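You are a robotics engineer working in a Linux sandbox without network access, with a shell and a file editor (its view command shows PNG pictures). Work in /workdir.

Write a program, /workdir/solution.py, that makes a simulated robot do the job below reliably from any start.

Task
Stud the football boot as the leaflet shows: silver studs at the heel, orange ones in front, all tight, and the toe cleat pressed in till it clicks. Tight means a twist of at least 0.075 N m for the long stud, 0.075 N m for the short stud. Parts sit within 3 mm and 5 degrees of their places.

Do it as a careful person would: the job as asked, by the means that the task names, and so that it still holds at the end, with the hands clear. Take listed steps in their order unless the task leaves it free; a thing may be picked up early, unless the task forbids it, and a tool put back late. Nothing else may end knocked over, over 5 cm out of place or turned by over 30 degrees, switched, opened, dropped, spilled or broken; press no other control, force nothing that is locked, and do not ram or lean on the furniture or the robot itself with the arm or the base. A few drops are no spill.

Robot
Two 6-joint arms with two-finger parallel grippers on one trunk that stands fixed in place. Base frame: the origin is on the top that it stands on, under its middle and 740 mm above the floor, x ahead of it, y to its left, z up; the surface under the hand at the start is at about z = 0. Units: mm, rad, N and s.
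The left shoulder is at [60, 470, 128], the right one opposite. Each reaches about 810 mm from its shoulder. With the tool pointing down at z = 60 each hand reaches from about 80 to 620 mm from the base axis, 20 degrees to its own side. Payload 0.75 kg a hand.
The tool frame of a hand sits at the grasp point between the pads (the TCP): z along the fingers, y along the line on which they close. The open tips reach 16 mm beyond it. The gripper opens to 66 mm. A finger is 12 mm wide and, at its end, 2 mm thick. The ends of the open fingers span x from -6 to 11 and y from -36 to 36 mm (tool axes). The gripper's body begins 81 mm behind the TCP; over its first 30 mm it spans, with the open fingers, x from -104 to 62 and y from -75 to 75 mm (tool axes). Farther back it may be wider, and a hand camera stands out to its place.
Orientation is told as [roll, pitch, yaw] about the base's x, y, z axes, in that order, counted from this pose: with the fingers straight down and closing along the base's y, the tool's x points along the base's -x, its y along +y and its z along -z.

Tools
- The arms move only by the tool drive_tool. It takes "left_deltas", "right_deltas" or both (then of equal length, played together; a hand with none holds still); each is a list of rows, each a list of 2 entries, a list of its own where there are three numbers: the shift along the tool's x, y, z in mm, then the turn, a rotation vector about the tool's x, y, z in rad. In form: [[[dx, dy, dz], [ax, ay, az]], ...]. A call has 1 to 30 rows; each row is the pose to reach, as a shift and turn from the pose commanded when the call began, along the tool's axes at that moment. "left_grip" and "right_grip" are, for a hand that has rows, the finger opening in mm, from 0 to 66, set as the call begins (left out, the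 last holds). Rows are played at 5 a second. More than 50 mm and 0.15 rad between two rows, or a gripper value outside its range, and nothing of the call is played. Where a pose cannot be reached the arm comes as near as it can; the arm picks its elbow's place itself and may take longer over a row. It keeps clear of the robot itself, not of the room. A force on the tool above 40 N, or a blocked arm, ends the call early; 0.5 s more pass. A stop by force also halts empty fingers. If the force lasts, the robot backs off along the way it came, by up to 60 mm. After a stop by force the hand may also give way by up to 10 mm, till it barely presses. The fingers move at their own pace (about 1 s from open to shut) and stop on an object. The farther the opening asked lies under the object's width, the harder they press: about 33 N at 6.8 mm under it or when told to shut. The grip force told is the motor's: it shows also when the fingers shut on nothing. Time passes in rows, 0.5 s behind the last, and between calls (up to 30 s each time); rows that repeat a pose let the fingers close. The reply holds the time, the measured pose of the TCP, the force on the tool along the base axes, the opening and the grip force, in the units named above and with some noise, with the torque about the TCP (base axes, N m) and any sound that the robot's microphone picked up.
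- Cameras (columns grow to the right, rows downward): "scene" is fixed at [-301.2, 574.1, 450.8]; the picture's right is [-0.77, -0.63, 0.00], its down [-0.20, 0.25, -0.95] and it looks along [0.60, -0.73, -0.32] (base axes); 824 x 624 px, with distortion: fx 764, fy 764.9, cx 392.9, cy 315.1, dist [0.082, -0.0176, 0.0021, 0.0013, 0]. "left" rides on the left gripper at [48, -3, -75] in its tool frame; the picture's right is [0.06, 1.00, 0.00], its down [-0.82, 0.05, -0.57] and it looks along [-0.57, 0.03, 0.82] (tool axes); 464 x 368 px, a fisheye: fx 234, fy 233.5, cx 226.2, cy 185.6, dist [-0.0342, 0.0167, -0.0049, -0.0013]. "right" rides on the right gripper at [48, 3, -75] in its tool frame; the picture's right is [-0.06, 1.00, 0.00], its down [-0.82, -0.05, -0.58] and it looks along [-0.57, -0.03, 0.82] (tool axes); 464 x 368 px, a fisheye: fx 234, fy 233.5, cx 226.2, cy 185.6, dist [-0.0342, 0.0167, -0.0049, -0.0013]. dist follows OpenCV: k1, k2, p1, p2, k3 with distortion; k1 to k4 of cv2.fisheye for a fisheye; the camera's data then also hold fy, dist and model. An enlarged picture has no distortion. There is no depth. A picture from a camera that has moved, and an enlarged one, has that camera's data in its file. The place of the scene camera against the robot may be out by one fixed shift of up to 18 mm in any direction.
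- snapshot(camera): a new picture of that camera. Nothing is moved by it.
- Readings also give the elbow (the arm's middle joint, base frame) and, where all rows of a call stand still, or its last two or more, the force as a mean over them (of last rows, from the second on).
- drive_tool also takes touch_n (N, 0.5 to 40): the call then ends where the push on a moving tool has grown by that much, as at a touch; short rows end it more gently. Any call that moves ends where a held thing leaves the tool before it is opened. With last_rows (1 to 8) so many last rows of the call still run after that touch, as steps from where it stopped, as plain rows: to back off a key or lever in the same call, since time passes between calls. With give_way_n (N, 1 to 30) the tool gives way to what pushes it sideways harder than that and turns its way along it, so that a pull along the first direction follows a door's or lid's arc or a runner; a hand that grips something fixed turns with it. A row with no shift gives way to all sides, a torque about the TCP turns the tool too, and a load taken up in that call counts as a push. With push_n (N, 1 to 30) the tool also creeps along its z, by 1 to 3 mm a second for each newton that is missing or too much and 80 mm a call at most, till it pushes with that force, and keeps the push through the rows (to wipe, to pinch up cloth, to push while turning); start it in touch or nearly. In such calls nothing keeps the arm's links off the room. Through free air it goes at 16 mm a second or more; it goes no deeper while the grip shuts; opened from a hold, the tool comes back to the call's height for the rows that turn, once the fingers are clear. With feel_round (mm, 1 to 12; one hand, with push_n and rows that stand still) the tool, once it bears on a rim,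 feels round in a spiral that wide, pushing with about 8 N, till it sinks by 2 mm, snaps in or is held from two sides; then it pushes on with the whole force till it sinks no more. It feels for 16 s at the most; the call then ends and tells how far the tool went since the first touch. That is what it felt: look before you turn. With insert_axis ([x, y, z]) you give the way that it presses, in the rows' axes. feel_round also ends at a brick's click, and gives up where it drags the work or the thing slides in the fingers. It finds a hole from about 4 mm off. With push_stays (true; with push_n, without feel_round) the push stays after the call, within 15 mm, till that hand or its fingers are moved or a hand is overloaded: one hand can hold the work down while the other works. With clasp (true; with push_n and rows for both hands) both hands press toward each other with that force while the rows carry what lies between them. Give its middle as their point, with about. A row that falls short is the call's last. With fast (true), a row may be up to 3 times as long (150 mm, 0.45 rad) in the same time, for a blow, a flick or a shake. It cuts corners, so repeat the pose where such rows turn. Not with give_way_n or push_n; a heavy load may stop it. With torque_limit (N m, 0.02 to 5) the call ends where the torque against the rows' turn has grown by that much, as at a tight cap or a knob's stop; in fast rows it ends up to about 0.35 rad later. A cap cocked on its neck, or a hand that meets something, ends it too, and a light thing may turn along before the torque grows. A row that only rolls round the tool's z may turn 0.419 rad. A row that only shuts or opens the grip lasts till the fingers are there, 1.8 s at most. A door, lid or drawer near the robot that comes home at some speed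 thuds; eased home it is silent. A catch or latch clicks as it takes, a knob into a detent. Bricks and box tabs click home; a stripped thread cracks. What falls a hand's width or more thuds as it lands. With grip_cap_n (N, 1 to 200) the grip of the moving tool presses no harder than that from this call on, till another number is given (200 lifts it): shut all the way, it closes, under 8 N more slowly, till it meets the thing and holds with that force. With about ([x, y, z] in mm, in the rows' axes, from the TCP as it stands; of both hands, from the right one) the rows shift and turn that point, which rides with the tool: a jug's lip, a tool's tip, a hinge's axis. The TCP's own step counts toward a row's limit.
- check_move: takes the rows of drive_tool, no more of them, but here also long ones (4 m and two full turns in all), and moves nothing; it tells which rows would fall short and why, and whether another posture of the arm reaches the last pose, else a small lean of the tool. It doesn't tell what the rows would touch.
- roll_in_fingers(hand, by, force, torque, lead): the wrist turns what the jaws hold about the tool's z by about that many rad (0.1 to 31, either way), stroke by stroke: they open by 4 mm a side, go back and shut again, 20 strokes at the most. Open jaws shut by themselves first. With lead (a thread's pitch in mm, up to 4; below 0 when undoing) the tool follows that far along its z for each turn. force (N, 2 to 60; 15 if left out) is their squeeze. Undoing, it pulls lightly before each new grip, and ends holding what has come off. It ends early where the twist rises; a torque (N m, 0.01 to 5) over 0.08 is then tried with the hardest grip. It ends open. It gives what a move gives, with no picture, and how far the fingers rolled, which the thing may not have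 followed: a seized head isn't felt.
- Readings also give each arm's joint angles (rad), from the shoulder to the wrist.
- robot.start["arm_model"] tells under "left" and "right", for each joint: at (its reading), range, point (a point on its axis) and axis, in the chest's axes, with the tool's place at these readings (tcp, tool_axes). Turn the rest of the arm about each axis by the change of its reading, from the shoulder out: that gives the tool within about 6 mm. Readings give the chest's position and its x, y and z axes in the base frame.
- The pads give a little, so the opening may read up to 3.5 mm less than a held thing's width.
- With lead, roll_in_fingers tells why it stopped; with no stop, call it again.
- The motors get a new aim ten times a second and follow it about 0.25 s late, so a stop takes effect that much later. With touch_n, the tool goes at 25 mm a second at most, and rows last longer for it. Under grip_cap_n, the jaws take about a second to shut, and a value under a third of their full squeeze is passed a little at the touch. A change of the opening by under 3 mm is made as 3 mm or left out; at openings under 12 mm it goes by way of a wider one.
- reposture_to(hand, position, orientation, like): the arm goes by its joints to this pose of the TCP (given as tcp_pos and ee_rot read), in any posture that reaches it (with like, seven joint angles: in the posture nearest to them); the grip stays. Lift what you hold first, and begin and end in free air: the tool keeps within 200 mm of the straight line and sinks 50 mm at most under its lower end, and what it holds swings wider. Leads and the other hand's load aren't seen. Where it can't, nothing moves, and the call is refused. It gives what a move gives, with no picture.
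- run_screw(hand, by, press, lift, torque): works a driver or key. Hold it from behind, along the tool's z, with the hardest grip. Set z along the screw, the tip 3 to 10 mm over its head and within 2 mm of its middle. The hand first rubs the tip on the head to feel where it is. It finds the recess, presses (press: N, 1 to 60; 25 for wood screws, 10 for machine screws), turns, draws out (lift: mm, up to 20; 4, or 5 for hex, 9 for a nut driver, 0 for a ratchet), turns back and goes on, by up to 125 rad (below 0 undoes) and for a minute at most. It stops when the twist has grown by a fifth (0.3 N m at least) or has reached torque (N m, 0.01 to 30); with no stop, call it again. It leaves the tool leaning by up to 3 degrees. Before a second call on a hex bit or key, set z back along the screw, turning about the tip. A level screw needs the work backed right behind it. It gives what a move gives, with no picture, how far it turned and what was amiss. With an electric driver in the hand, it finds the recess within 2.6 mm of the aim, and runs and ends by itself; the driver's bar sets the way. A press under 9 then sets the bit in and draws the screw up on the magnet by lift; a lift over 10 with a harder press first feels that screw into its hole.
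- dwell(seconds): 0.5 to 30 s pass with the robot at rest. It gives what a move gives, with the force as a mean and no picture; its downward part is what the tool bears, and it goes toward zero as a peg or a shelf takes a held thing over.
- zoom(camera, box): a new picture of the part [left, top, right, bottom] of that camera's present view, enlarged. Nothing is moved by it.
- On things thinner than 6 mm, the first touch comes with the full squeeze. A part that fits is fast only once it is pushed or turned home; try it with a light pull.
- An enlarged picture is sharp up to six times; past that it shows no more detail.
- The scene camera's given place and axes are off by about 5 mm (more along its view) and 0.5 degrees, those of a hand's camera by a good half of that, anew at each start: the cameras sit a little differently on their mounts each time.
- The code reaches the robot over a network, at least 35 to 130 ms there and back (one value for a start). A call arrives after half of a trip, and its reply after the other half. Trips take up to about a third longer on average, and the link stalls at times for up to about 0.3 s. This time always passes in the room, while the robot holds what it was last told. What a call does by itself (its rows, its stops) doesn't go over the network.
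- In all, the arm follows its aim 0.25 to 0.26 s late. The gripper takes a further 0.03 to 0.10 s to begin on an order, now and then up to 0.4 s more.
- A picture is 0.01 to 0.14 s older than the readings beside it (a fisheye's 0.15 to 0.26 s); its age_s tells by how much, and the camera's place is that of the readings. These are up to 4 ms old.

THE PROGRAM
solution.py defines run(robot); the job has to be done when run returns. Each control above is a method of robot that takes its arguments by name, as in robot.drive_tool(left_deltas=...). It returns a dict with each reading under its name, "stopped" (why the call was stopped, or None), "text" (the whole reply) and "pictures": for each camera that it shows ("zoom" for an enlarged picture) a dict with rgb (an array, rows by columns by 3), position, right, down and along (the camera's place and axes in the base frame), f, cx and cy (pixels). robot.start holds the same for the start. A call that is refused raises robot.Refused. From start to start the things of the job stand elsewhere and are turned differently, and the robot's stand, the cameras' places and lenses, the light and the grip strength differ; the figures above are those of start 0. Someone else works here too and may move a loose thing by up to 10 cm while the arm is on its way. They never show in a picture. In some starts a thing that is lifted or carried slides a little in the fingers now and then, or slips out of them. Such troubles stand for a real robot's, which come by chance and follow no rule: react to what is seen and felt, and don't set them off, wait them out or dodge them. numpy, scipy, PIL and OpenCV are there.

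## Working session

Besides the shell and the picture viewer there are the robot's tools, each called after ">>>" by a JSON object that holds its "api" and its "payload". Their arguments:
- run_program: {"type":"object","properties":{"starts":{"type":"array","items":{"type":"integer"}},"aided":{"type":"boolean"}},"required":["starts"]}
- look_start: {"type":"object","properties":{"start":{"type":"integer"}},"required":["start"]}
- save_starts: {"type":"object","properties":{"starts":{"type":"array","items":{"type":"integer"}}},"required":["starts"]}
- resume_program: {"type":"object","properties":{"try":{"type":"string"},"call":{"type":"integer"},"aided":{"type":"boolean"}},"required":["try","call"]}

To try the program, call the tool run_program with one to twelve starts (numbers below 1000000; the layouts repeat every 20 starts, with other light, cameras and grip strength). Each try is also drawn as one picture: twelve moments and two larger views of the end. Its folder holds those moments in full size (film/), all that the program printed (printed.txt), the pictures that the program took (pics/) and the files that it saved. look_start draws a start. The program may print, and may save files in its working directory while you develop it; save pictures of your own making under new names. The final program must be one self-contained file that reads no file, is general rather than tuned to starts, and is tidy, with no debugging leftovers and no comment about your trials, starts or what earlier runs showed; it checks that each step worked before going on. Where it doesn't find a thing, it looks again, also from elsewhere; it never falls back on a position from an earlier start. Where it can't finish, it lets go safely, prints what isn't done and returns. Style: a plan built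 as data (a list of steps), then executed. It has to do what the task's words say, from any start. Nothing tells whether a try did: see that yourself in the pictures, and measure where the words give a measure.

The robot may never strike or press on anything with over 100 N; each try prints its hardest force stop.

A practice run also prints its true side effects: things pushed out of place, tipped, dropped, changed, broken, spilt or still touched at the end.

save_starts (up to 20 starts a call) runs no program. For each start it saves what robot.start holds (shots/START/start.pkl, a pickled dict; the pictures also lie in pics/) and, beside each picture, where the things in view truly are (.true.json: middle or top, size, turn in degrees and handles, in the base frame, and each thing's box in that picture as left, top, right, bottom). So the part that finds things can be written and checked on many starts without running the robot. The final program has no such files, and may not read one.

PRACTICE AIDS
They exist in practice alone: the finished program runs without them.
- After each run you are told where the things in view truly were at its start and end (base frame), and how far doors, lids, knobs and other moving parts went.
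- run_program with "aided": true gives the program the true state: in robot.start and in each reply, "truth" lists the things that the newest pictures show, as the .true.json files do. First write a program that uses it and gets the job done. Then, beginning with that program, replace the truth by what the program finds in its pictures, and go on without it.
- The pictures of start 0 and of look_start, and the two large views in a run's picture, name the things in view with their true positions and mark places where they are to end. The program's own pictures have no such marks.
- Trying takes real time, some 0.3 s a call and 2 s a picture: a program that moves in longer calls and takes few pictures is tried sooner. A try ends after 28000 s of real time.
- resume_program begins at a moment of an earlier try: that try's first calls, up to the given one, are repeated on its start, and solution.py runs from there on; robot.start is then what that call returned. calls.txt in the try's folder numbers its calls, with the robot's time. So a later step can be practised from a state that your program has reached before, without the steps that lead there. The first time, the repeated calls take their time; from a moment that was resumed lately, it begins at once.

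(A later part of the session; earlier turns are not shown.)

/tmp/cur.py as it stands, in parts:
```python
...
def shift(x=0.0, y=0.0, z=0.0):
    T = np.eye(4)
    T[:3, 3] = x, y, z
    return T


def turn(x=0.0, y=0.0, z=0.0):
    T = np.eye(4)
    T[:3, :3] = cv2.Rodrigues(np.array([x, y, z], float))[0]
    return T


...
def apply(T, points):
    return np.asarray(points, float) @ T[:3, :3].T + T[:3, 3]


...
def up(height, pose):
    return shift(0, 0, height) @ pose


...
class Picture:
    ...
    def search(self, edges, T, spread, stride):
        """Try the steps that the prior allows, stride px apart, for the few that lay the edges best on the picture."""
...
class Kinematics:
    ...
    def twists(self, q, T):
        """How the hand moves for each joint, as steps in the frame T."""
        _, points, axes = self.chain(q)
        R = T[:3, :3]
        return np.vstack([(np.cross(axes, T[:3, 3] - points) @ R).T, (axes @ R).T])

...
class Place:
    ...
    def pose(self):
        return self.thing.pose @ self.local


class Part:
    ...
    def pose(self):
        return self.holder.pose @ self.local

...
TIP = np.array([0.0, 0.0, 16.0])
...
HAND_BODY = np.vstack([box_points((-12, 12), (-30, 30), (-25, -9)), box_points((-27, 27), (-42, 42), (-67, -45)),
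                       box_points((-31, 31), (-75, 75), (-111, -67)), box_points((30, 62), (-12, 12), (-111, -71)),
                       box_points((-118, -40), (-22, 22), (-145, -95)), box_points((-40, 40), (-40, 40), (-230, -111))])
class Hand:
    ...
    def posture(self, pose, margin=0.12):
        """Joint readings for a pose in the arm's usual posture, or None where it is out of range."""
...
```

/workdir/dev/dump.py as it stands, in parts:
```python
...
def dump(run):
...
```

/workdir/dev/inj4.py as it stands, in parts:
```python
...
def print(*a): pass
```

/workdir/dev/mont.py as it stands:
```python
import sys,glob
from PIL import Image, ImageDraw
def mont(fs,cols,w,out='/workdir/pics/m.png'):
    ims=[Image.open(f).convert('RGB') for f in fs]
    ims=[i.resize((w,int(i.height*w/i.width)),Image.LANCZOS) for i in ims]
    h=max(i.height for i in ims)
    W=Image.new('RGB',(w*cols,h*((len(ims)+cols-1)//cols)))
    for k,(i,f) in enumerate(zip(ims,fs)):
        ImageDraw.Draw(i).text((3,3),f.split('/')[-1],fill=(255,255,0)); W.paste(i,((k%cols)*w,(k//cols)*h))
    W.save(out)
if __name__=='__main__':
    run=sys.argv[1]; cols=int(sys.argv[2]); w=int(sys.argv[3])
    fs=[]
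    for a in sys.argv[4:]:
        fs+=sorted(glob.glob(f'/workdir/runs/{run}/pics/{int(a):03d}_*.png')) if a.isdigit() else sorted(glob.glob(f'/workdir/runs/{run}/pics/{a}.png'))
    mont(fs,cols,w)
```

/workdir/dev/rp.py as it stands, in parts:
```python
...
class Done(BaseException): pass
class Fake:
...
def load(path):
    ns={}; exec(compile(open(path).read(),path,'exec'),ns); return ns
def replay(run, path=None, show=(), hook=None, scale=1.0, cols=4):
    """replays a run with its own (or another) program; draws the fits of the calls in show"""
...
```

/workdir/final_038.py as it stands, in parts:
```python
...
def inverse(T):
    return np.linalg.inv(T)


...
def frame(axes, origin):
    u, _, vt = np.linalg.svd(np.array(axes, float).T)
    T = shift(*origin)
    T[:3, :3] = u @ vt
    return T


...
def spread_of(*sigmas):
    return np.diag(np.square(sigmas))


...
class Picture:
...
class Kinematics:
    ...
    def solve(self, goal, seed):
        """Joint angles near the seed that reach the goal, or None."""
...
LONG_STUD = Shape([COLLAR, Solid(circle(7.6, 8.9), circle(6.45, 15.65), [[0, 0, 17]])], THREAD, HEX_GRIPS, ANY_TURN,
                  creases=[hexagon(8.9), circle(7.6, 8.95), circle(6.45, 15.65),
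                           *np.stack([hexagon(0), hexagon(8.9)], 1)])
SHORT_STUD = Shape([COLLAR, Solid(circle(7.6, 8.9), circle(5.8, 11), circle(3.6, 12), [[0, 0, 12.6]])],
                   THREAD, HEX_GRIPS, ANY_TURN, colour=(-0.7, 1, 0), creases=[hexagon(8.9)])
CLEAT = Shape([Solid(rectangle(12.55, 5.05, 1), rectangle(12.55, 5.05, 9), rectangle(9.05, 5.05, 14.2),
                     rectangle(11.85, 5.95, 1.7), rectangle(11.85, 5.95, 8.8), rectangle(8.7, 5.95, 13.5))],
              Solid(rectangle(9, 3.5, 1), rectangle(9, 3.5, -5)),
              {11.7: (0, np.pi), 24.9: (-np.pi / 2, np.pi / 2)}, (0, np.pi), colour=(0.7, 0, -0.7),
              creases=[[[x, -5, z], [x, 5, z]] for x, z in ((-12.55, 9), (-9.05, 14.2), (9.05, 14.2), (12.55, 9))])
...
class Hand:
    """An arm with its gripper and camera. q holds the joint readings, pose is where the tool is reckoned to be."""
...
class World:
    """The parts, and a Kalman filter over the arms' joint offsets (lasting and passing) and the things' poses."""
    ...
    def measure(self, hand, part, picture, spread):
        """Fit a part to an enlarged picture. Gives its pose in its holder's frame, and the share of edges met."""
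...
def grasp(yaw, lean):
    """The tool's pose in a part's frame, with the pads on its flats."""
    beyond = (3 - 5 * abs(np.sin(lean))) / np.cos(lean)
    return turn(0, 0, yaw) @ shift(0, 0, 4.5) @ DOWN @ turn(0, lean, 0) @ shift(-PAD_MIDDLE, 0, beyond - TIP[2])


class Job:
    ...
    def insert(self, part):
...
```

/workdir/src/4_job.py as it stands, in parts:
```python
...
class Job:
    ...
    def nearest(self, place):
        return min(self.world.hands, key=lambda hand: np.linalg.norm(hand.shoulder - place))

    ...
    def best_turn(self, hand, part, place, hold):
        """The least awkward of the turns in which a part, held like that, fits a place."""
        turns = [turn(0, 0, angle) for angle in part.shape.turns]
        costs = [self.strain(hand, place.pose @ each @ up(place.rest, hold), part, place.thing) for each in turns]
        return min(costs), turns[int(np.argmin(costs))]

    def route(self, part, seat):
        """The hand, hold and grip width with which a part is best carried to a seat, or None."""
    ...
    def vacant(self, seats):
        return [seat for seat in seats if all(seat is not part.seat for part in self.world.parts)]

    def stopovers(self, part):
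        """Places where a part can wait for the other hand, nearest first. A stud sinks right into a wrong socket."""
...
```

```bash
cd /workdir && grep -n "INSERT\|SETBACK" runs/040_start564728/log.txt | head -20; awk '/INSERT orange/{c++} c==1' runs/040_start564728/log.txt | awk '/SCREW/{exit} {print}' | cut -c1-230
```

```text
16:  23   34.7 INSERT silver stud
132: 142  240.7 INSERT silver stud
242: 253  433.1 INSERT orange stud
363: 379  663.7 INSERT orange stud
486: 506  902.6 INSERT orange stud
595: 621 1100.1 INSERT orange stud
714: 741 1295.0 INSERT toe cleat
 253  433.1 INSERT orange stud
 253  433.1    off_seat [ 312.38 -137.  ]
 253  433.1    off_seat [ 251.53 -137.  ]
 253  433.1    off_seat [ 242.63 -137.  ]
 253  433.1 TAKE orange stud 
 253  433.1    route orange stud ('right', array([ -2.95,   5.11,  17.65, -60.  ,  15.  ]), 16.0)
 253  433.1    renew l [ 0.74  0.28  2.69  0.   -5.   -0.05]
 253  433.1    renew l [ 0.74  0.28  2.69  0.   -5.   -0.05]
 258  448.3    track r kit board True share 0.97 n 346 step [1.71 3.75 0.71] pose [324.9  -28.72  -0.01  -0.66   0.03]
 260  450.9    track r kit board True share 0.97 n 354 step [ 0.02  0.71 -0.02] pose [325.15 -28.71  -0.01  -0.63   0.03]
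 262  453.3    track r kit board True share 0.96 n 358 step [-0.4   0.31 -0.45] pose [325.12 -28.67  -0.02  -0.64   0.03]
 263  453.3    measure orange stud share 0.99 step [-0.15  0.06 -0.22  0.13 -0.01  0.1 ] local [ -10.15 -259.94   19.78    0.1     0.13] in tool [-3.19  0.43 42.04] []
 265  457.6    trim r [1.32 2.13 1.64] sag [ 0.59 14.69  7.72  0.87 -2.77 -1.75] fr [1.17 1.05 0.75 0.88 0.87 0.73]
 266  459.6    trim r [0.86 0.83 0.64] sag [ 0.5  14.66  6.74  0.92 -2.91 -0.51] fr [1.15 1.05 0.8  0.88 0.86 0.95]
 267  461.2    trim r [-0.03  0.01 -0.33] sag [ 0.85 14.71  7.26  0.17 -3.7   0.93] fr [1.15 1.05 0.78 0.88 0.86 1.19]
 267  461.2    settle r [-0.03  0.01 -0.33]
 268  461.2    measure orange stud share 0.95 step [-0.26  0.28  0.04  0.06 -0.1  -0.11] local [ -10.41 -259.66   19.81   -0.01    0.11] in tool [ 0.91  0.1  18.13] []
 268  461.2    settle r [ 0.23 -0.27 -0.37]
 269  463.2    grip (5.0, 4) q7 -1.11 F [0.5, 0.7, 2.0] T [-0.09, 0.11, -0.04] gap 14.80 29.70
 271  466.4    measure orange stud share 1.00 step [-0.28  0.61  0.23 -0.41 -0.03 -0.21] local [  0.54  -0.06  18.19 -60.64  14.63] in tool [ 0.54 -0.06 18.19] []
 271  466.4 LODGE orange stud 
 273  470.7    track r boot True share 0.96 n 204 step [ 0.53 -1.38  1.34] pose [299.82  -5.5  161.73 -13.45   1.23]
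 275  472.6    measure orange stud share 1.00 step [-0.06  0.02  0.21  0.04  0.1  -0.03] local [  0.55  -0.01  17.98 -60.63  14.71] in tool [ 0.55 -0.01 17.98] []
 276  472.6    track r boot True share 0.96 n 213 step [-0.01 -0.13  0.38] pose [299.92  -5.8  161.63 -13.48   1.24]
 277  474.4    settle r [-0.17  0.38 -0.11]
 278  474.4    track r boot True share 0.97 n 214 step [-0.08 -0.02  0.06] pose [299.94  -6.04 161.54 -13.45   1.25]
 278  474.4    off_seat [ 0.34 10.1 ]
 279  476.8    trim r [ 0.03  0.52 -0.18] sag [ 1.29 24.44 13.11  3.28 -3.45 -2.26] fr [1.19 1.05 0.5  0.6  0.5  1.28]
 280  476.8    track r boot True share 0.95 n 214 step [0.17 0.66 0.31] pose [300.14  -5.91 161.51 -13.45   1.27]
 281  476.8    measure orange stud share 1.00 step [-0.02 -0.01  0.05  0.06  0.37  0.16] local [  0.56   0.01  17.93 -60.87  14.96] in tool [ 0.56  0.01 17.93] []
 281  476.8    off_seat [0.3  3.94]
 282  478.3    grip (28.0,) q7 -2.67 F [2.1, 3.7, -0.2] T [0.12, -0.01, -0.01] gap 27.80 0.10
```

```bash
cd /workdir && cat > solution.py <<'EOF'
def run(robot):
    s = robot.start
    print(s["right_tcp_pos"], s["right_ee_rot"], s["right_joint angles"], s["right_wrist_force"], s["right_finger_gap"], s.get("stopped"))
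    robot.zoom(camera="right", box=[172, 105, 262, 195])
EOF
cat runs/039_start564728/pics/312_right.json | tr -d ' \n' | cut -c1-400; echo; cat runs/039_start564728/pics/319_right.json | tr -d ' \n' | cut -c1-400; echo; cat runs/039_start564728/pics/321_right.json | tr -d ' \n' | cut -c1-400
```

```text
{"position":[390.7,16.7,285.8],"right":[0.4991,-0.8636,-0.0718],"down":[-0.8075,-0.4936,0.3231],"along":[-0.3144,-0.1033,-0.9436],"f":234.0,"cx":226.2,"cy":185.6,"fy":233.5,"dist":[-0.0342,0.0167,-0.0049,-0.0013],"model":"fisheye","age_s":0.19}

{"position":[390.1,17.3,278.6],"right":[0.4972,-0.8647,-0.0712],"down":[-0.8063,-0.4908,0.3303],"along":[-0.3205,-0.1068,-0.9412],"f":234.0,"cx":226.2,"cy":185.6,"fy":233.5,"dist":[-0.0342,0.0167,-0.0049,-0.0013],"model":"fisheye","age_s":0.2}

{"position":[390.4,16.8,276.1],"right":[0.4917,-0.8678,-0.0724],"down":[-0.8081,-0.4856,0.3334],"along":[-0.3244,-0.1054,-0.94],"f":234.0,"cx":226.2,"cy":185.6,"fy":233.5,"dist":[-0.0342,0.0167,-0.0049,-0.0013],"model":"fisheye","age_s":0.195}
```

>>> {"api": "resume_program", "payload": {"try": "039_start564728", "call": 271}}

```text
start 564728: the program ran to its end; ended at 468 s after 1 calls; force stops 0; side effects: boot stud6 is still touched; picture: runs/041_start564728/film.png
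truly, at the start (base frame, mm): mounted football boot middle [302.0, 1.0, 85.0], turned -13.0 degrees; long stud middle [355.0, 190.0, 25.0], turned -90.0 degrees; long stud middle [295.0, 190.0, 25.0], turned -90.0 degrees; short stud middle [370.0, -230.0, 23.0], turned -90.0 degrees; short stud middle [315.0, -230.0, 23.0], turned -90.0 degrees; short stud middle [370.0, -285.0, 23.0], turned -90.0 degrees; short stud middle [315.0, -285.0, 23.0], turned -90.0 degrees; toe cleat middle [260.0, -257.0, 24.0], turned -90.0 degrees; stud kit board middle [325.0, -25.0, 10.0], turned -90.0 degrees; stud leaflet middle [620.0, -25.0, 133.0], turned -90.0 degrees
truly, at the end (base frame, mm): mounted football boot middle [301.0, 0.0, 85.0], turned -13.0 degrees; long stud middle [211.0, 40.0, 168.0], turned -13.0 degrees; long stud middle [202.0, -1.0, 167.0], turned -103.0 degrees; short stud middle [370.0, -230.0, 23.0], turned -90.0 degrees; short stud middle [315.0, -230.0, 23.0], turned -90.0 degrees; short stud middle [375.0, 10.0, 180.0], turned -5.0 degrees; toe cleat middle [260.0, -257.0, 24.0], turned -90.0 degrees; stud kit board middle [325.0, -25.0, 10.0], turned -90.0 degrees; stud leaflet middle [620.0, -25.0, 133.0], turned -90.0 degrees
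[365.0, 10.9, 197.2] [-0.061, 0.283, -2.58] [1.03, 0.595, 0.0, 0.824, -0.072, 1.443, -2.684] [-6.1, -9.3, -5.1] 15.0 None
```

>>> {"api": "resume_program", "payload": {"try": "039_start564728", "call": 272}}

```text
start 564728: the program ran to its end; ended at 469 s after 1 calls; force stops 0; side effects: boot stud6 is still touched; picture: runs/042_start564728/film.png
truly, at the start (base frame, mm): mounted football boot middle [302.0, 1.0, 85.0], turned -13.0 degrees; long stud middle [355.0, 190.0, 25.0], turned -90.0 degrees; long stud middle [295.0, 190.0, 25.0], turned -90.0 degrees; short stud middle [370.0, -230.0, 23.0], turned -90.0 degrees; short stud middle [315.0, -230.0, 23.0], turned -90.0 degrees; short stud middle [370.0, -285.0, 23.0], turned -90.0 degrees; short stud middle [315.0, -285.0, 23.0], turned -90.0 degrees; toe cleat middle [260.0, -257.0, 24.0], turned -90.0 degrees; stud kit board middle [325.0, -25.0, 10.0], turned -90.0 degrees; stud leaflet middle [620.0, -25.0, 133.0], turned -90.0 degrees
truly, at the end (base frame, mm): mounted football boot middle [301.0, 0.0, 85.0], turned -13.0 degrees; long stud middle [211.0, 40.0, 168.0], turned -13.0 degrees; long stud middle [202.0, -1.0, 167.0], turned -103.0 degrees; short stud middle [370.0, -230.0, 23.0], turned -90.0 degrees; short stud middle [315.0, -230.0, 23.0], turned -90.0 degrees; short stud middle [376.0, 9.0, 179.0], turned -5.0 degrees; toe cleat middle [260.0, -257.0, 24.0], turned -90.0 degrees; stud kit board middle [325.0, -25.0, 10.0], turned -90.0 degrees; stud leaflet middle [620.0, -25.0, 133.0], turned -90.0 degrees
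[365.9, 10.6, 196.6] [-0.059, 0.283, -2.58] [1.03, 0.595, 0.0, 0.824, -0.073, 1.442, -2.684] [2.9, 5.0, 2.5] 15.0 None
```

>>> {"api": "resume_program", "payload": {"try": "039_start564728", "call": 273}}

```text
start 564728: the program ran to its end; ended at 471 s after 1 calls; force stops 0; side effects: boot stud6 is still touched; picture: runs/043_start564728/film.png
truly, at the start (base frame, mm): mounted football boot middle [302.0, 1.0, 85.0], turned -13.0 degrees; long stud middle [355.0, 190.0, 25.0], turned -90.0 degrees; long stud middle [295.0, 190.0, 25.0], turned -90.0 degrees; short stud middle [370.0, -230.0, 23.0], turned -90.0 degrees; short stud middle [315.0, -230.0, 23.0], turned -90.0 degrees; short stud middle [370.0, -285.0, 23.0], turned -90.0 degrees; short stud middle [315.0, -285.0, 23.0], turned -90.0 degrees; toe cleat middle [260.0, -257.0, 24.0], turned -90.0 degrees; stud kit board middle [325.0, -25.0, 10.0], turned -90.0 degrees; stud leaflet middle [620.0, -25.0, 133.0], turned -90.0 degrees
truly, at the end (base frame, mm): mounted football boot middle [301.0, 0.0, 85.0], turned -13.0 degrees; long stud middle [211.0, 40.0, 168.0], turned -13.0 degrees; long stud middle [202.0, -1.0, 167.0], turned -103.0 degrees; short stud middle [370.0, -230.0, 23.0], turned -90.0 degrees; short stud middle [315.0, -230.0, 23.0], turned -90.0 degrees; short stud middle [375.0, 8.0, 175.0], turned -5.0 degrees; toe cleat middle [260.0, -257.0, 24.0], turned -90.0 degrees; stud kit board middle [325.0, -25.0, 10.0], turned -90.0 degrees; stud leaflet middle [620.0, -25.0, 133.0], turned -90.0 degrees
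[365.2, 9.8, 192.6] [-0.056, 0.276, -2.578] [1.03, 0.595, 0.0, 0.836, -0.073, 1.438, -2.684] [-4.9, -7.7, -4.9] 15.0 None
```

>>> {"api": "resume_program", "payload": {"try": "039_start564728", "call": 274}}

```text
start 564728: the program ran to its end; ended at 473 s after 1 calls; force stops 0; side effects: boot stud6 is still touched; picture: runs/044_start564728/film.png
truly, at the start (base frame, mm): mounted football boot middle [302.0, 1.0, 85.0], turned -13.0 degrees; long stud middle [355.0, 190.0, 25.0], turned -90.0 degrees; long stud middle [295.0, 190.0, 25.0], turned -90.0 degrees; short stud middle [370.0, -230.0, 23.0], turned -90.0 degrees; short stud middle [315.0, -230.0, 23.0], turned -90.0 degrees; short stud middle [370.0, -285.0, 23.0], turned -90.0 degrees; short stud middle [315.0, -285.0, 23.0], turned -90.0 degrees; toe cleat middle [260.0, -257.0, 24.0], turned -90.0 degrees; stud kit board middle [325.0, -25.0, 10.0], turned -90.0 degrees; stud leaflet middle [620.0, -25.0, 133.0], turned -90.0 degrees
truly, at the end (base frame, mm): mounted football boot middle [301.0, 0.0, 85.0], turned -13.0 degrees; long stud middle [211.0, 40.0, 168.0], turned -13.0 degrees; long stud middle [202.0, -1.0, 167.0], turned -103.0 degrees; short stud middle [370.0, -230.0, 23.0], turned -90.0 degrees; short stud middle [315.0, -230.0, 23.0], turned -90.0 degrees; short stud middle [375.0, 9.0, 178.0], turned -6.0 degrees; toe cleat middle [260.0, -257.0, 24.0], turned -90.0 degrees; stud kit board middle [325.0, -25.0, 10.0], turned -90.0 degrees; stud leaflet middle [620.0, -25.0, 133.0], turned -90.0 degrees
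[365.7, 10.1, 195.1] [-0.058, 0.279, -2.585] [1.03, 0.595, 0.0, 0.829, -0.075, 1.44, -2.679] [2.1, 3.5, 1.8] 15.0 None
```

>>> {"api": "resume_program", "payload": {"try": "039_start564728", "call": 275}}

```text
start 564728: the program ran to its end; ended at 474 s after 1 calls; force stops 0; side effects: boot stud6 is still touched; picture: runs/045_start564728/film.png
truly, at the start (base frame, mm): mounted football boot middle [302.0, 1.0, 85.0], turned -13.0 degrees; long stud middle [355.0, 190.0, 25.0], turned -90.0 degrees; long stud middle [295.0, 190.0, 25.0], turned -90.0 degrees; short stud middle [370.0, -230.0, 23.0], turned -90.0 degrees; short stud middle [315.0, -230.0, 23.0], turned -90.0 degrees; short stud middle [370.0, -285.0, 23.0], turned -90.0 degrees; short stud middle [315.0, -285.0, 23.0], turned -90.0 degrees; toe cleat middle [260.0, -257.0, 24.0], turned -90.0 degrees; stud kit board middle [325.0, -25.0, 10.0], turned -90.0 degrees; stud leaflet middle [620.0, -25.0, 133.0], turned -90.0 degrees
truly, at the end (base frame, mm): mounted football boot middle [301.0, 0.0, 85.0], turned -13.0 degrees; long stud middle [211.0, 40.0, 168.0], turned -13.0 degrees; long stud middle [202.0, -1.0, 167.0], turned -103.0 degrees; short stud middle [370.0, -230.0, 23.0], turned -90.0 degrees; short stud middle [315.0, -230.0, 23.0], turned -90.0 degrees; short stud middle [375.0, 9.0, 175.0], turned -5.0 degrees; toe cleat middle [260.0, -257.0, 24.0], turned -90.0 degrees; stud kit board middle [325.0, -25.0, 10.0], turned -90.0 degrees; stud leaflet middle [620.0, -25.0, 133.0], turned -90.0 degrees
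[365.7, 10.7, 192.7] [-0.058, 0.281, -2.578] [1.03, 0.595, 0.0, 0.838, -0.073, 1.431, -2.684] [0.4, 1.3, -0.5] 15.0 None
```

>>> {"api": "resume_program", "payload": {"try": "039_start564728", "call": 276}}

```text
start 564728: the program ran to its end; ended at 476 s after 1 calls; force stops 0; side effects: boot stud6 is still touched; picture: runs/046_start564728/film.png
truly, at the start (base frame, mm): mounted football boot middle [302.0, 1.0, 85.0], turned -13.0 degrees; long stud middle [355.0, 190.0, 25.0], turned -90.0 degrees; long stud middle [295.0, 190.0, 25.0], turned -90.0 degrees; short stud middle [370.0, -230.0, 23.0], turned -90.0 degrees; short stud middle [315.0, -230.0, 23.0], turned -90.0 degrees; short stud middle [370.0, -285.0, 23.0], turned -90.0 degrees; short stud middle [315.0, -285.0, 23.0], turned -90.0 degrees; toe cleat middle [260.0, -257.0, 24.0], turned -90.0 degrees; stud kit board middle [325.0, -25.0, 10.0], turned -90.0 degrees; stud leaflet middle [620.0, -25.0, 133.0], turned -90.0 degrees
truly, at the end (base frame, mm): mounted football boot middle [301.0, 0.0, 85.0], turned -13.0 degrees; long stud middle [211.0, 40.0, 168.0], turned -13.0 degrees; long stud middle [202.0, -1.0, 167.0], turned -103.0 degrees; short stud middle [370.0, -230.0, 23.0], turned -90.0 degrees; short stud middle [315.0, -230.0, 23.0], turned -90.0 degrees; short stud middle [375.0, 9.0, 176.0], turned -5.0 degrees; toe cleat middle [260.0, -257.0, 24.0], turned -90.0 degrees; stud kit board middle [325.0, -25.0, 10.0], turned -90.0 degrees; stud leaflet middle [620.0, -25.0, 133.0], turned -90.0 degrees
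[365.3, 10.1, 193.8] [-0.058, 0.277, -2.578] [1.03, 0.595, 0.0, 0.834, -0.073, 1.438, -2.684] [3.3, 5.8, 2.3] 15.0 None
```

```bash
cd /workdir && cp final_038.py solution.py && python - <<'EOF'
import sys,glob
sys.path.insert(0,'dev')
from mont import mont
fs=[sorted(glob.glob(f'/workdir/runs/0{k}_start564728/pics/*zoom.png'))[-1] for k in range(41,47)]
print(fs); mont(fs,6,260)
EOF
```

```text
['/workdir/runs/041_start564728/pics/315_zoom.png', '/workdir/runs/042_start564728/pics/317_zoom.png', '/workdir/runs/043_start564728/pics/318_zoom.png', '/workdir/runs/044_start564728/pics/319_zoom.png', '/workdir/runs/045_start564728/pics/320_zoom.png', '/workdir/runs/046_start564728/pics/322_zoom.png']
```

View /workdir/pics/m.png

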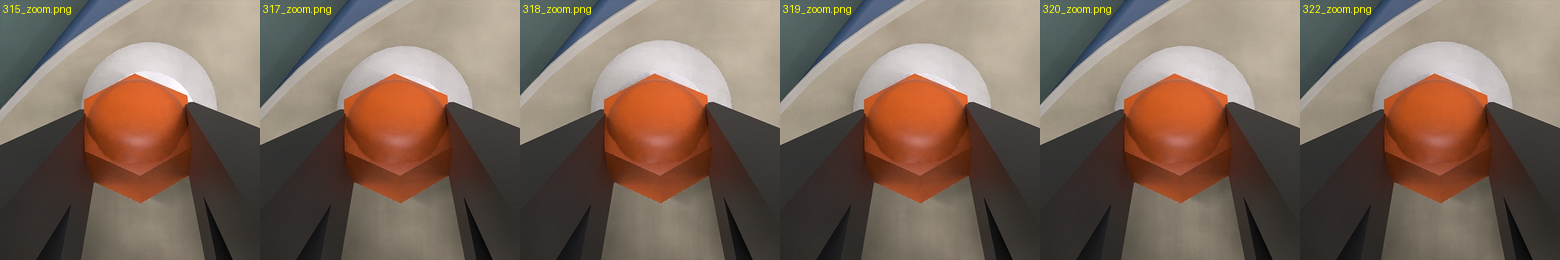

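```bash
cd /workdir && cat dev/slide.py; cat dev/b3.py; ls -d runs/*/log.txt | wc -l; python - <<'EOF'
import glob,re,numpy as np
rows=[]
for f in sorted(glob.glob('/workdir/runs/0[2-4]*/log.txt')):
    held=False
    for l in open(f):
        if ' grip (5.0' in l or ' grip (0.7' in l or ' grip (0.69' in l or 'grip (13.' in l: held=True; first=True
        if re.search(r'grip \((28|23\.7|36\.9)',l) or 'SCREW' in l or 'INSPECT' in l: held=False
        m=re.search(r'measure (.*?) share ([\d.]+) step \[(.*?)\] local \[(.*?)\]',l)
        if m and held:
            s=np.array(m[3].split(),float)
            rows.append((f.split('/')[3],l[:12],m[1],float(m[2]),s))
print(len(rows))
big=[r for r in rows if np.linalg.norm(r[4][3:5])>4 or r[3]<0.75]
for r in big[:50]: print(r[0],r[1],r[2],r[3],r[4].round(1))
print(len(big), np.percentile([r[3] for r in rows],[1,5,25,50]))
EOF
```

```text
import glob,re,sys,numpy as np
np.set_printoptions(precision=1,suppress=True,linewidth=200)
rows=[]
for d in sorted(sum((glob.glob(f'/workdir/runs/{p}_*') for p in sys.argv[1:]),[])):
    cur=None; last=None
    for l in open(d+'/log.txt'):
        w=l.split()
        if len(w)<3: continue
        m=re.search(r'measure (\w+ \w+) share (\S+).* in tool \[(.*?)\]',l)
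        if w[2]=='grip' and re.search(r'grip \([\d.]+, 4\)',l): cur=dict(run=d[-12:],call=int(w[0]),t=float(w[1]),p=[],f=float(w[-1]),name=name,pre=last); rows.append(cur)
        elif m:
            name=m[1]; last=np.array(m[3].split(),float)
            if cur is not None and float(m[2])>=0.6: cur['p'].append((float(w[1])-cur['t'],last))
        elif w[2] in('off_seat','SCREW','PRESS'): cur=None
per={}
for r in rows:
    if len(r['p'])>=2: r['d1']=r['p'][0][1]-r['pre']; r['d2']=r['p'][1][1]-r['p'][0][1]; per.setdefault(r['run'],[]).append(r)
for k,v in per.items(): print(k,' '.join('%s(%.0f|%+.1f,%+.1f)'%(r['name'][0],r['f'],r['d2'][0],r['d2'][2]) if np.hypot(r['d2'][0],r['d2'][2])>0.7 else '.' for r in v))
A=[r for v in per.values() for r in v]; print(len(A))
for n in ('silver','orange','toe'):
    B=[r for r in A if r['name'].startswith(n)]; print(n,len(B),'z at lodge',np.percentile([r['p'][1][1][2] for r in B],[0,10,50,90,98,100]),'x',np.percentile([r['p'][1][1][0] for r in B],[0,10,50,90,100]),'grip',np.percentile([r['f'] for r in B],[0,50,100]))
import sys,json,time,pickle; sys.path.insert(0,'/workdir/dev')
import numpy as np,glob
ns={}; exec(compile(''.join(open(f).read() for f in sorted(glob.glob('/workdir/src/*.py'))),'all','exec'),ns); globals().update(ns)
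np.set_printoptions(precision=2,suppress=True,linewidth=200)
L=json.load(open('/workdir/dev/layouts.json')); L['10'][2]=[275,-25,10]
class R: Refused=ValueError
for k in (sys.argv[1:] or L):
    b,by,kp,ky=L[k]
    r=R(); r.start=pickle.load(open(f'/workdir/shots/{k}/start.pkl','rb'))
    job=Job(r); w=job.world
    job.boot.pose=shift(b[0],b[1],163)@turn(0,0,np.radians(by)); job.kit.pose=shift(kp[0],kp[1],0)@turn(0,0,np.radians(ky))
    out=[]; t=time.time()
    for p in w.parts:
        sh=job.nearest(p.pose[:3,3]).shoulder
        p.seat=max(job.vacant(p.seats),key=lambda s:np.linalg.norm(s.pose[:3,3]-sh)); txt=''
        for n in range(3):
            place,way=next(((pl,wy) for pl in [p.seat]+job.stopovers(p) if (wy:=job.route(p,pl))),(None,None))
            if way is None: txt+='NONE'; break
            h,hold,width=way; c,tn=job.best_turn(h,p,place,hold); goal=place.pose@tn@up(place.rest,hold)
            txt+='%s%+3.0f w%2.0f c%2.0f/%2.0f'%(h.side[0],-np.degrees(np.arcsin(hold[2,0])),width,w.clearance(p.pose@hold,p),w.clearance(goal,p))
            p.holder,p.local=job.boot,place.local@tn
            if place is p.seat: break
            txt+=' > '
        out.append(txt)
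    print(k.rjust(2),' | '.join(out),'%.1fs'%(time.time()-t))
125
2018
020_start13  240  358.8  orange stud 1.0 [ 0.7  0.  -0.4  0.  -5.  -0.1]
020_start13  684 1081.2  toe cleat 0.92 [ 0.1  1.9 -2.2  5.3  0.  -0. ]
020_start2  265  392.0  orange stud 0.72 [ 0.  -0.  -2.3 -0.2 -0.   0. ]
020_start2  278  402.0  orange stud 0.7 [ 0.3  0.2 -0.   2.2 -1.4  0. ]
020_start2  284  409.4  orange stud 0.74 [ 0.1  0.2 -0.3 -0.4  0.3 -0.1]
020_start2  299  422.6  orange stud 0.74 [ 0.   0.   0.   0.3 -0.2 -0. ]
022_start107  236  393.4  orange stud 0.98 [ 0.7  1.   0.2 -3.5  2.  -0.3]
022_start111   36   52.4  silver stud 0.98 [ 0.2  0.7  0.1  4.9 -1.8  0.3]
022_start114  349  559.2  orange stud 0.88 [-0.  -0.1  2.  -4.3  2.9 -0. ]
022_start114  681 1081.1  toe cleat 0.8 [-1.2  0.   0.8 -0.4  6.2  0.1]
022_start114  685 1089.4  toe cleat 0.9 [ 0.9 -0.2 -1.1 -0.2 -5.3 -0.2]
022_start114  714 1131.7  toe cleat 0.94 [-0.   0.   0.6 -0.1  4.3  0.1]
022_start119  676 1124.5  toe cleat 0.8 [-0.7  0.   0.9 -0.1  9.4 -0.2]
022_start119  932 1356.4  toe cleat 0.74 [ 0.  -0.  -0.  -0.   0.1  0. ]
022_start125  450  760.4  orange stud 0.97 [-0.6  0.1  0.8  0.  -6.7 -0.1]
022_start125  558  949.8  orange stud 0.98 [ 0.5 -0.1  0.3  0.   6.4 -0. ]
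024_start207  240  432.6  orange stud 0.86 [-0.7 -0.9 -1.5 -3.9  3.1 -0.1]
024_start214  352  608.7  orange stud 0.91 [ 0.2  0.2  2.6 -4.   2.6 -0.1]
024_start215  278  470.7  orange stud 0.99 [-0.6  1.2 -1.   6.2  3.4  0.3]
024_start219  473  856.8  orange stud 0.92 [ 0.2 -0.3  3.5  5.8  3.8  0. ]
025_start300  470  800.7  orange stud 0.97 [-0.   0.3  3.1 -5.8 -3.3 -0.2]
025_start303  262  433.8  orange stud 0.93 [ 0.1  0.  -0.1 -6.4  2.8  1.5]
025_start312  464  795.0  orange stud 0.84 [ 0.1  0.1  0.8 -0.2 -5.2  0.1]
025_start312  468  802.3  orange stud 0.99 [-0.  -0.2 -2.1 -0.   5.2 -0.1]
026_start318  207  378.7  silver stud 0.94 [-0.1 -0.1 -4.4 -0.2  8.6  0.5]
027_start408  257  427.8  orange stud 0.98 [ 0.1 -0.3  2.6  4.6  2.2 -0.2]
027_start408  261  433.5  orange stud 1.0 [ 0.1  0.  -2.4 -4.9 -2.4  0.1]
027_start408  800 1335.5  toe cleat 0.75 [-0.2 -0.1 -2.3  0.   8.  -0.1]
027_start413  598 1056.8  orange stud 0.9 [-0.3 -0.   2.4 -0.   4.9 -0.5]
027_start413  602 1062.5  orange stud 0.98 [ 0.   0.1 -2.  -0.2 -4.6  0.2]
027_start415  249  409.3  orange stud 0.88 [-0.5  0.5  3.5  5.   2.6 -0.3]
027_start415  252  411.8  orange stud 0.99 [ 0.2  0.1 -3.  -5.1 -2.8  0.1]
036_start7008  233  393.5  orange stud 0.94 [-0.2  0.2  3.4  5.9  3.2 -0.3]
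036_start7008  237  399.2  orange stud 1.0 [ 0.2 -0.  -2.6 -6.  -3.1  0.1]
036_start7114  386  646.3  orange stud 0.9 [ 0.4  0.2  3.8 -5.7  3.4 -0.3]
036_start7114  389  648.6  orange stud 1.0 [-0.   0.3 -3.3  7.2 -4.4  0.2]
036_start7600  456  803.0  orange stud 0.98 [-0.   0.2  2.5 -4.6 -2.4 -0.1]
036_start7916  244  466.2  orange stud 0.97 [-0.1 -0.   3.1  5.3  2.8 -0.3]
38 [0.8  0.83 0.92 0.96]
```

```bash
cd /workdir && cat > dev/q1.py <<'EOF'
import sys,json,pickle,glob,numpy as np
ns={}; exec(compile(open('/workdir/final_038.py').read(),'all','exec'),ns); globals().update(ns)
np.set_printoptions(precision=4,suppress=True,linewidth=200)
log,_=pickle.load(open('/workdir/runs/040_start564728/log.pkl','rb'))
class R: Refused=ValueError; start=log[0][2]
h=Hand(R,'right',[])
for n in (309,312,319,321,324):
    d=json.load(open(f'/workdir/runs/039_start564728/pics/{n}_right.json'))
    T=frame([d['right'],d['down'],d['along']],d['position'])@inverse(h.mount)
    print(n,T[:3,3].round(1),h.arm.solve(T,np.array([1.03,0.595,0.83,-0.07,1.44,-2.68])*h.arm.sense)*h.arm.sense)
for i in range(271,281):
    n,k,r=log[i]
    if n=='drive_tool': print(i,r['right_tcp_pos'],r['right_joint angles'],len(k['right_deltas']),np.array(k['right_deltas'])[:,0,2].round(1))
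EOF
python dev/q1.py
```

```text
309 [364.   13.2 232.1] [ 1.0341  0.6524  0.6024 -0.0713  1.6022 -2.7052]
312 [365.7   9.5 200.9] [ 1.0295  0.591   0.8179 -0.0757  1.4503 -2.6886]
319 [364.6   9.7 193.9] [ 1.0307  0.591   0.8401 -0.0735  1.4353 -2.6841]
321 [364.5   9.3 191.5] [ 1.03    0.5903  0.8489 -0.0725  1.43   -2.6779]
324 [365.7  11.9 188.7] [ 1.0315  0.591   0.8593 -0.0755  1.4074 -2.6796]
272 [366.0, 14.7, 224.5] [1.033, 0.675, 0.0, 0.585, -0.073, 1.611, -2.7] 18 [ -4.7 -11.3 -17.  -21.8 -25.8 -28.9 -31.2 -32.7 -33.4 -33.3 -32.5 -31.  -28.8 -28.8 -28.8 -40.2 -40.2 -40.2]
274 [365.8, 12.2, 209.3] [1.033, 0.599, 0.0, 0.78, -0.077, 1.466, -2.683] 5 [ 1.5  1.5 13.4 13.4 13.4]
277 [366.1, 11.2, 194.9] [1.028, 0.579, 0.0, 0.86, -0.07, 1.403, -2.677] 5 [ 0.4  0.4 12.5 12.5 12.5]
279 [366.3, 11.5, 188.9] [1.028, 0.576, 0.0, 0.888, -0.07, 1.379, -2.672] 8 [4.6 6.5 8.3 8.3 8.3 7.2 7.2 7.2]
```

```bash
cd /workdir && cat > dev/b5.py <<'EOF'
import sys,json,time,pickle; sys.path.insert(0,'/workdir/dev')
import numpy as np,glob
ns={}; exec(compile(''.join(open(f).read() for f in sorted(glob.glob('/workdir/src/*.py'))),'all','exec'),ns); globals().update(ns)
np.set_printoptions(precision=2,suppress=True,linewidth=200)
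L=json.load(open('/workdir/dev/layouts.json')); L['10'][2]=[275,-25,10]
class R: Refused=ValueError
TIPS=(-75,-60,-45,-30,-15,15,30,45,60,75)
tot={t:[0,0,0,0] for t in TIPS}; leans=[]; ext={t:[] for t in TIPS}
for k in (sys.argv[1:] or L):
    b,by,kp,ky=L[k]
    r=R(); r.start=pickle.load(open(f'/workdir/shots/{k}/start.pkl','rb'))
    job=Job(r); w=job.world
    job.boot.pose=shift(b[0],b[1],163)@turn(0,0,np.radians(by)); job.kit.pose=shift(kp[0],kp[1],0)@turn(0,0,np.radians(ky))
    out=[]; t=time.time()
    for p in w.parts:
        sh=job.nearest(p.pose[:3,3]).shoulder
        p.seat=max(job.vacant(p.seats),key=lambda s:np.linalg.norm(s.pose[:3,3]-sh)); txt=''
        for n in range(3):
            place,way=next(((pl,wy) for pl in [p.seat]+job.stopovers(p) if (wy:=job.route(p,pl))),(None,None))
            h,hold,width=way; c,tn=job.best_turn(h,p,place,hold)
            lean=np.degrees(np.arctan2(inverse(hold)[0,2],-inverse(hold)[2,2])); leans.append(lean)
            txt+='%s%+3.0f '%(h.side[0],lean)
            p.holder=h
            for tip in TIPS:
                p.local=shift(2.3,0,13.5)@turn(0,-np.radians(tip),0)@shift(-2.3,0,-13.5)@inverse(hold)
                places=[p.seat]+job.stopovers(p)+[p.hole]
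                ch=next(((pl,tn2) for pl in places for c2,tn2 in [job.best_turn(h,p,pl,inverse(p.local))] if c2<np.inf),None)
                kind=3 if ch is None else 0 if ch[0] is p.seat else 2 if ch[0] is p.hole else 1
                txt+='.sh#'[kind]+('|' if tip==-15 else ''); tot[tip][kind]+=1
                if ch:
                    g=ch[0].pose@ch[1]@up(ch[0].rest,inverse(p.local)); q=h.posture(g,0.08)
                    J=h.arm.twists(q,g@shift(*TIP))[np.ix_([0,1,2],[0,2,4])]
                    ext[tip].append((apply(g,HAND_BODY)[:,0].max()-kp[0],abs(q[3]),np.linalg.svd(J)[1][-1]))
            p.holder,p.local=job.boot,place.local@tn
            if place is p.seat: break
            txt+='>'
        out.append(txt)
    print(k.rjust(2),' '.join(out),flush=True)
for t in TIPS:
    E=np.array(ext[t]); print(t,tot[t],'x beyond kit',np.percentile(E[:,0],[50,90,100]),'q3',np.percentile(E[:,1],[50,90,100]),'smin',np.percentile(E[:,2],[0,10,50]))
print(np.unique(np.round(leans),return_counts=True))
EOF
time python dev/b5.py
```

```text
 0 l -0 .....|..... l +0 .....|..... r -0 .....|..... r -0 .....|..... r+15 .....|..... r+15 .....|..... r -0 ss...|..ss#
 1 l -0 .....|..... l -0 .....|..... r -0 .....|..... r -0 .....|..... r +0 .....|..... r +0 .....|..... r -0 sss..|..ss#
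 2 l+28 .....|....# l+28 .....|....# r-15 .....|s.... r -8 .....|..... r -0 .....|..... r +0 .....|..... r -0 #h...|...##
 3 l+22 .....|....s l+15 .....|..... r -0 .....|..... r -0 .....|..... r -0 .....|..... r +0 .....|..... r -0 ss...|...s#
 4 l+15 .....|..... l +8 .....|..... r -0 .....|..... r -0 .....|..... r -0 .....|..... r +0 .....|..... r -0 sss..|..ss#
 5 l+15 ....s|..... l+22 .....|....# r+28 ..shs|....# r+22 ...ss|....s r+15 ....h|..... r +8 .....|..... r -0 sssss|ssss#>l -0 ss...|...s#
 6 l+22 ...ss|....# l+15 ....h|..... r -0 .....|..... r -0 .....|..... r -0 .....|..... r +0 .....|..... r -0 sss..|..ss#
 7 l+22 ...ss|....# l+15 ....h|..... r+15 ....s|....s r -0 .....|..... r +0 .....|..... r +0 .....|..... r+15 s...s|..s##
 8 l -0 .....|..... l +0 .....|..... r+15 ....s|....s r+15 ....s|...ss r -0 .....|..... r +0 .....|..... r+15 s...s|.s###
 9 l -0 .....|..... l +0 .....|..... r +8 .....|....s r +0 s....|....s r+28 .....|....# r+28 .....|....# r +0 ss...|..ss#
10 l+28 ..sss|...s# l+22 ...ss|....# r +8 .....|..... r +8 .....|..... r +0 .....|..... r +0 .....|..... r-22 #ss..|ss..s
11 r+33 .....|....# l+22 ...ss|....s r -0 .....|..... r -0 .....|..... r +0 .....|..... r +0 .....|..... r -0 ss...|...s#
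12 l -0 .....|..... l -0 .....|..... r+28 ..shs|...s# r-15 .....|h.... r+15 ....h|..... r -8 .....|..... r -0 #h...|...##
13 l+22 .....|....# l+22 .....|....# r+33 .shhs|..ss# r+33 ..hhs|..ss# r+22 ...hh|....s r+22 ...hh|..... r+15 ssssh|sss##>l +0 ss...|...s#
14 l -0 .....|..... l +0 .....|..... r+22 ...ss|...s# r+15 ....s|...ss r +8 .....|..... r +0 .....|..... r+15 s...s|.s###
15 l -0 .....|..... l +0 .....|..... r+15 ....s|....s r+15 ....s|...ss r -0 .....|..... r +0 .....|..... r +8 #s...|.ss##
16 l+15 ....s|....s l +8 .....|..... r+15 ....s|....s r+15 ....s|..... r +8 .....|..... r +0 .....|..... r-22 #ss..|ss..s
17 l+15 ....s|....s l +8 .....|..... r -0 .....|..... r -0 .....|..... r -0 .....|..... r +0 .....|..... r -0 ss...|...s#
18 l+28 ..sss|...s# l+22 ...ss|....s r -0 .....|..... r -0 s....|....s r -0 .....|..... r +0 .....|..... r -0 ss...|...##
19 l +8 .....|..... l +0 .....|..... r+28 ..sss|...s# r+22 ...ss|....s r-15 .....|h.... r -8 .....|..... r +8 ss...|.sss#
-75 [118, 19, 0, 5] x beyond kit [ 48.23 254.86 293.83] q3 [1.23 1.79 2.54] smin [ 45.28  71.29 173.5 ]
-60 [122, 18, 2, 0] x beyond kit [ 52.74 219.09 278.07] q3 [1.01 1.4  1.77] smin [ 38.36  58.03 140.08]
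-45 [128, 12, 2, 0] x beyond kit [ 51.95 178.08 251.59] q3 [0.45 0.81 1.24] smin [ 47.4   51.14 130.2 ]
-30 [123, 13, 6, 0] x beyond kit [ 69.51 167.14 213.5 ] q3 [0.18 0.52 0.76] smin [ 44.02  91.45 149.69]
-15 [105, 30, 7, 0] x beyond kit [ 72.78 136.13 188.61] q3 [0.09 0.26 0.45] smin [ 87.87 123.97 156.05]
15 [135, 5, 2, 0] x beyond kit [ 67.37 129.4  216.02] q3 [0.26 0.53 0.85] smin [ 69.33 114.91 157.9 ]
30 [134, 8, 0, 0] x beyond kit [ 57.52 156.06 264.45] q3 [0.52 0.88 1.58] smin [ 45.48  71.75 148.03]
45 [128, 12, 0, 2] x beyond kit [ 68.18 189.86 280.21] q3 [0.82 1.5  2.73] smin [ 47.88  59.74 131.83]
60 [112, 22, 0, 8] x beyond kit [ 37.16 224.58 274.32] q3 [1.3  2.44 2.95] smin [ 42.82  65.9  151.2 ]
75 [83, 20, 0, 39] x beyond kit [ 40.95 228.68 287.83] q3 [1.54 2.66 2.93] smin [ 57.59  74.49 169.8 ]
(array([-22., -15.,  -8.,   0.,   8.,  15.,  22.,  28.,  33.]), array([ 2,  3,  3, 73, 12, 23, 14,  9,  3]))
real	3m41.409s
user	3m31.456s
sys	0m2.947s
```

```bash
cd /workdir && python - <<'EOF'
import json,glob
for k in range(20):
    fs=glob.glob(f'shots/{k}/pics/*scene*.true.json')+glob.glob(f'shots/{k}/*scene*.true.json')
    d=json.load(open(fs[0])); d=d if isinstance(d,list) else d.get('things',d)
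    L=[t for t in d if 'leaflet' in t['name']]; K=[t for t in d if 'kit' in t['name']]
    if k==0: print(L)
    if L and K: print(k,[round(a-b) for a,b in zip(L[0]['centre'],K[0]['centre'])],L[0]['size'],L[0]['yaw'],end=' ; ')
EOF
cat > dev/hold_set.py <<'EOF'
import sys,pickle; sys.path.insert(0,'/workdir/dev')
from rp import *
for run in sys.argv[1:]:
    out=[]
    def hook(ns,F):
        W=ns['World']; m0=W.measure
        def m(s,hand,part,pic,spread):
            r=m0(s,hand,part,pic,spread)
            if part.holder is hand:
                d=F.log[pic.i][2]['pictures']['zoom']
                out.append(dict(run=run,i=pic.i,file=F.files[pic.i],data=d,mount=hand.mount.copy(),gap=hand.gap,name=part.name,before=part.local.copy(),local=r[0],share=r[1]))
            return r
        W.measure=m
    replay(run,hook=hook)
    pickle.dump(out,open(f'/workdir/dev/hold_{run}.pkl','wb')); print(run,len(out),flush=True)
EOF
export OMP_NUM_THREADS=1 OPENBLAS_NUM_THREADS=1
(python dev/hold_set.py 036_start7008 036_start7114 036_start7211 036_start7307 036_start7410 > dev/hs1.txt 2>&1 &) ; (python dev/hold_set.py 036_start7502 036_start7600 036_start7703 036_start7805 036_start7916 > dev/hs2.txt 2>&1 &) ; sleep 400; cat dev/hs1.txt dev/hs2.txt
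```

```text
[{'name': 'stud leaflet', 'centre': [520.0, 25.0, 133.0], 'size': [420.0, 193.0, 265.0], 'yaw': -90.0, 'tilt': 0, 'foot_top_z': [0.0, 265.0], 'box': [25, 189, 319, 509]}]
0 [295, 0, 123] [420.0, 193.0, 265.0] -90.0 ; 1 [295, 0, 123] [420.0, 193.0, 265.0] -90.0 ; 2 [296, -2, 123] [420.0, 193.0, 265.0] -90.0 ; 3 [295, 0, 123] [420.0, 193.0, 265.0] -90.0 ; 4 [295, 0, 123] [420.0, 193.0, 265.0] -90.0 ; 5 [299, 15, 123] [420.0, 193.0, 265.0] -92.0 ; 7 [294, 15, 123] [420.0, 193.0, 265.0] -90.0 ; 8 [295, 0, 123] [420.0, 193.0, 265.0] -90.0 ; 9 [295, 0, 123] [420.0, 193.0, 265.0] -90.0 ; 11 [299, -20, 123] [420.0, 193.0, 265.0] -89.0 ; 12 [295, 0, 123] [420.0, 193.0, 265.0] -90.0 ; 13 [295, -1, 123] [420.0, 193.0, 265.0] -88.0 ; 14 [295, 0, 123] [420.0, 193.0, 265.0] -90.0 ; 15 [297, 75, 123] [420.0, 193.0, 265.0] -90.0 ; 16 [295, 0, 123] [420.0, 193.0, 265.0] -90.0 ; 17 [295, 74, 123] [420.0, 193.0, 265.0] -88.0 ; 18 [295, 6, 123] [420.0, 193.0, 265.0] -92.0 ; 19 [297, -7, 123] [420.0, 193.0, 265.0] -90.0 ; 036_start7008 22
insert orange stud: the orange stud has not gone into its place
036_start7114 30
036_start7211 21
036_start7307 22
screw orange stud: the right hand does not get to its place
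screw orange stud: the right hand does not get to its place
036_start7410 23
036_start7502 21
036_start7600 21
036_start7703 21
036_start7805 24
036_start7916 24
```

```bash
cd /workdir && cat > dev/q2.py <<'EOF'
import sys,json,pickle,glob,time,numpy as np,cv2
sys.path.insert(0,'/workdir/dev')
from rp import *
ns=load('/workdir/final_038.py'); globals().update({k:v for k,v in ns.items() if k!='run'})
np.set_printoptions(precision=2,suppress=True,linewidth=200)
F=Fake('040_start564728')
mounts={}
def hook(n,F):
    c=n['Hand'].calibrate
    def cal(s):
        r=c(s)
        if r: mounts[s.side]=s.mount
        if len(mounts)==2: raise Done('cal')
        return r
    n['Hand'].calibrate=cal
replay('040_start564728',hook=hook)
class H: pose=np.eye(4); mount=mounts['right']; gap=15.0
class Pt:
    shape=SHORT_STUD
    @property
    def pose(s): return s.local
def pic(n):
    d=json.load(open(f'/workdir/runs/039_start564728/pics/{n}_zoom.json')); d['rgb']=cv2.imread(f'/workdir/runs/039_start564728/pics/{n}_zoom.png')[...,::-1]; return Picture(d)
PADS=shift(2.3,0,13)
def meas(P,guess,k=1):
    p=Pt(); p.local=guess; axes=block_diag(guess[:3,:3],guess[:3,:3])
    return World.measure(None,H,p,P,axes.T@spread_of(1.5,0.4,1.5,0.01,0.06,0.01)@axes*k)
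lean=lambda L: np.degrees(np.arctan2(L[0,2],-L[2,2]))
L0,s=meas(pic(311),inverse(grasp(0,np.radians(15)))); print(s,L0[:3,3],lean(L0))
for n in (311,322,343,402):
    P=pic(n); t=time.time(); out=[]
    for tip in range(-75,76,15):
        L,s=meas(P,PADS@turn(0,-np.radians(tip),0)@inverse(PADS)@L0,2); out.append((s,lean(L),L))
    print(n,' '.join('%.2f/%+.0f'%o[:2] for o in out),'%.1fs'%(time.time()-t))
    L=max(out,key=lambda o:o[0])[2]; D=L@inverse(L0)
    if n>311: print('  pivot',np.linalg.solve(np.eye(2)-D[np.ix_([0,2],[0,2])],D[[0,2],3]),L[:3,3])
EOF
OMP_NUM_THREADS=1 python dev/q2.py
```

```text
cal
0.9911504424778761 [ 1.04 -0.03 18.99] 14.702956357263293
311 0.41/-53 0.40/-49 0.38/-18 0.81/+9 0.84/+11 0.99/+15 0.87/+19 0.91/+31 0.71/+42 0.36/+62 0.30/+93 1.1s
322 0.28/-53 0.39/-33 0.43/-18 0.62/-0 0.60/+6 0.61/+22 0.53/+17 1.00/+59 1.00/+59 1.00/+59 0.45/+87 1.1s
  pivot [ 2.12 14.91] [-1.5  -0.34 17.07]
343 0.29/-53 0.47/-30 0.46/-29 0.61/-3 0.59/+2 0.59/+5 0.44/+21 1.00/+59 1.00/+59 1.00/+59 0.51/+79 1.1s
  pivot [ 2.15 14.9 ] [-1.5  -0.24 17.05]
402 0.28/-54 0.38/-33 0.49/-23 0.60/-2 0.61/-0 0.58/+3 0.44/+28 1.00/+60 1.00/+60 1.00/+60 0.58/+80 1.1s
  pivot [-0.9  15.13] [-2.27 -0.04 19.23]
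```

```bash
cd /workdir && cat > dev/q3.py <<'EOF'
import sys,json,pickle,glob,time,numpy as np,cv2
sys.path.insert(0,'/workdir/dev')
from rp import *
ns=load('/workdir/final_038.py'); globals().update({k:v for k,v in ns.items() if k!='run'})
D=sum((pickle.load(open(f,'rb')) for f in sorted(glob.glob('/workdir/dev/hold_036*.pkl'))),[])
SH={'silver stud':LONG_STUD,'orange stud':SHORT_STUD,'toe cleat':CLEAT}
class H: pose=np.eye(4)
class Pt:
    @property
    def pose(s): return s.local
PADS=shift(2.3,0,15)
def meas(d,P,guess,sp):
    p=Pt(); p.local=guess; p.shape=SH[d['name']]; H.mount=d['mount']; H.gap=d['gap']; axes=block_diag(guess[:3,:3],guess[:3,:3])
    return World.measure(None,H,p,P,axes.T@sp@axes)
if __name__=='__main__':
    k=int(sys.argv[1]); out={}
    for j,d in list(enumerate(D))[k::2]:
        P=Picture({**d['data'],'rgb':cv2.imread(d['file'])[...,::-1]})
        out[j]=[meas(d,P,PADS@turn(0,-np.radians(tip),0)@inverse(PADS)@d['before'],spread_of(1.5,0.4,1.5,0.01,0.06,0.01)) for tip in np.arange(-90,91,5)]
    pickle.dump(out,open(f'/workdir/dev/q3_{k}.pkl','wb'))
EOF
export OMP_NUM_THREADS=1 OPENBLAS_NUM_THREADS=1
time (python dev/q3.py 0 & python dev/q3.py 1; wait)
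```

```text
real	5m19.435s
user	9m48.246s
sys	0m29.754s
```

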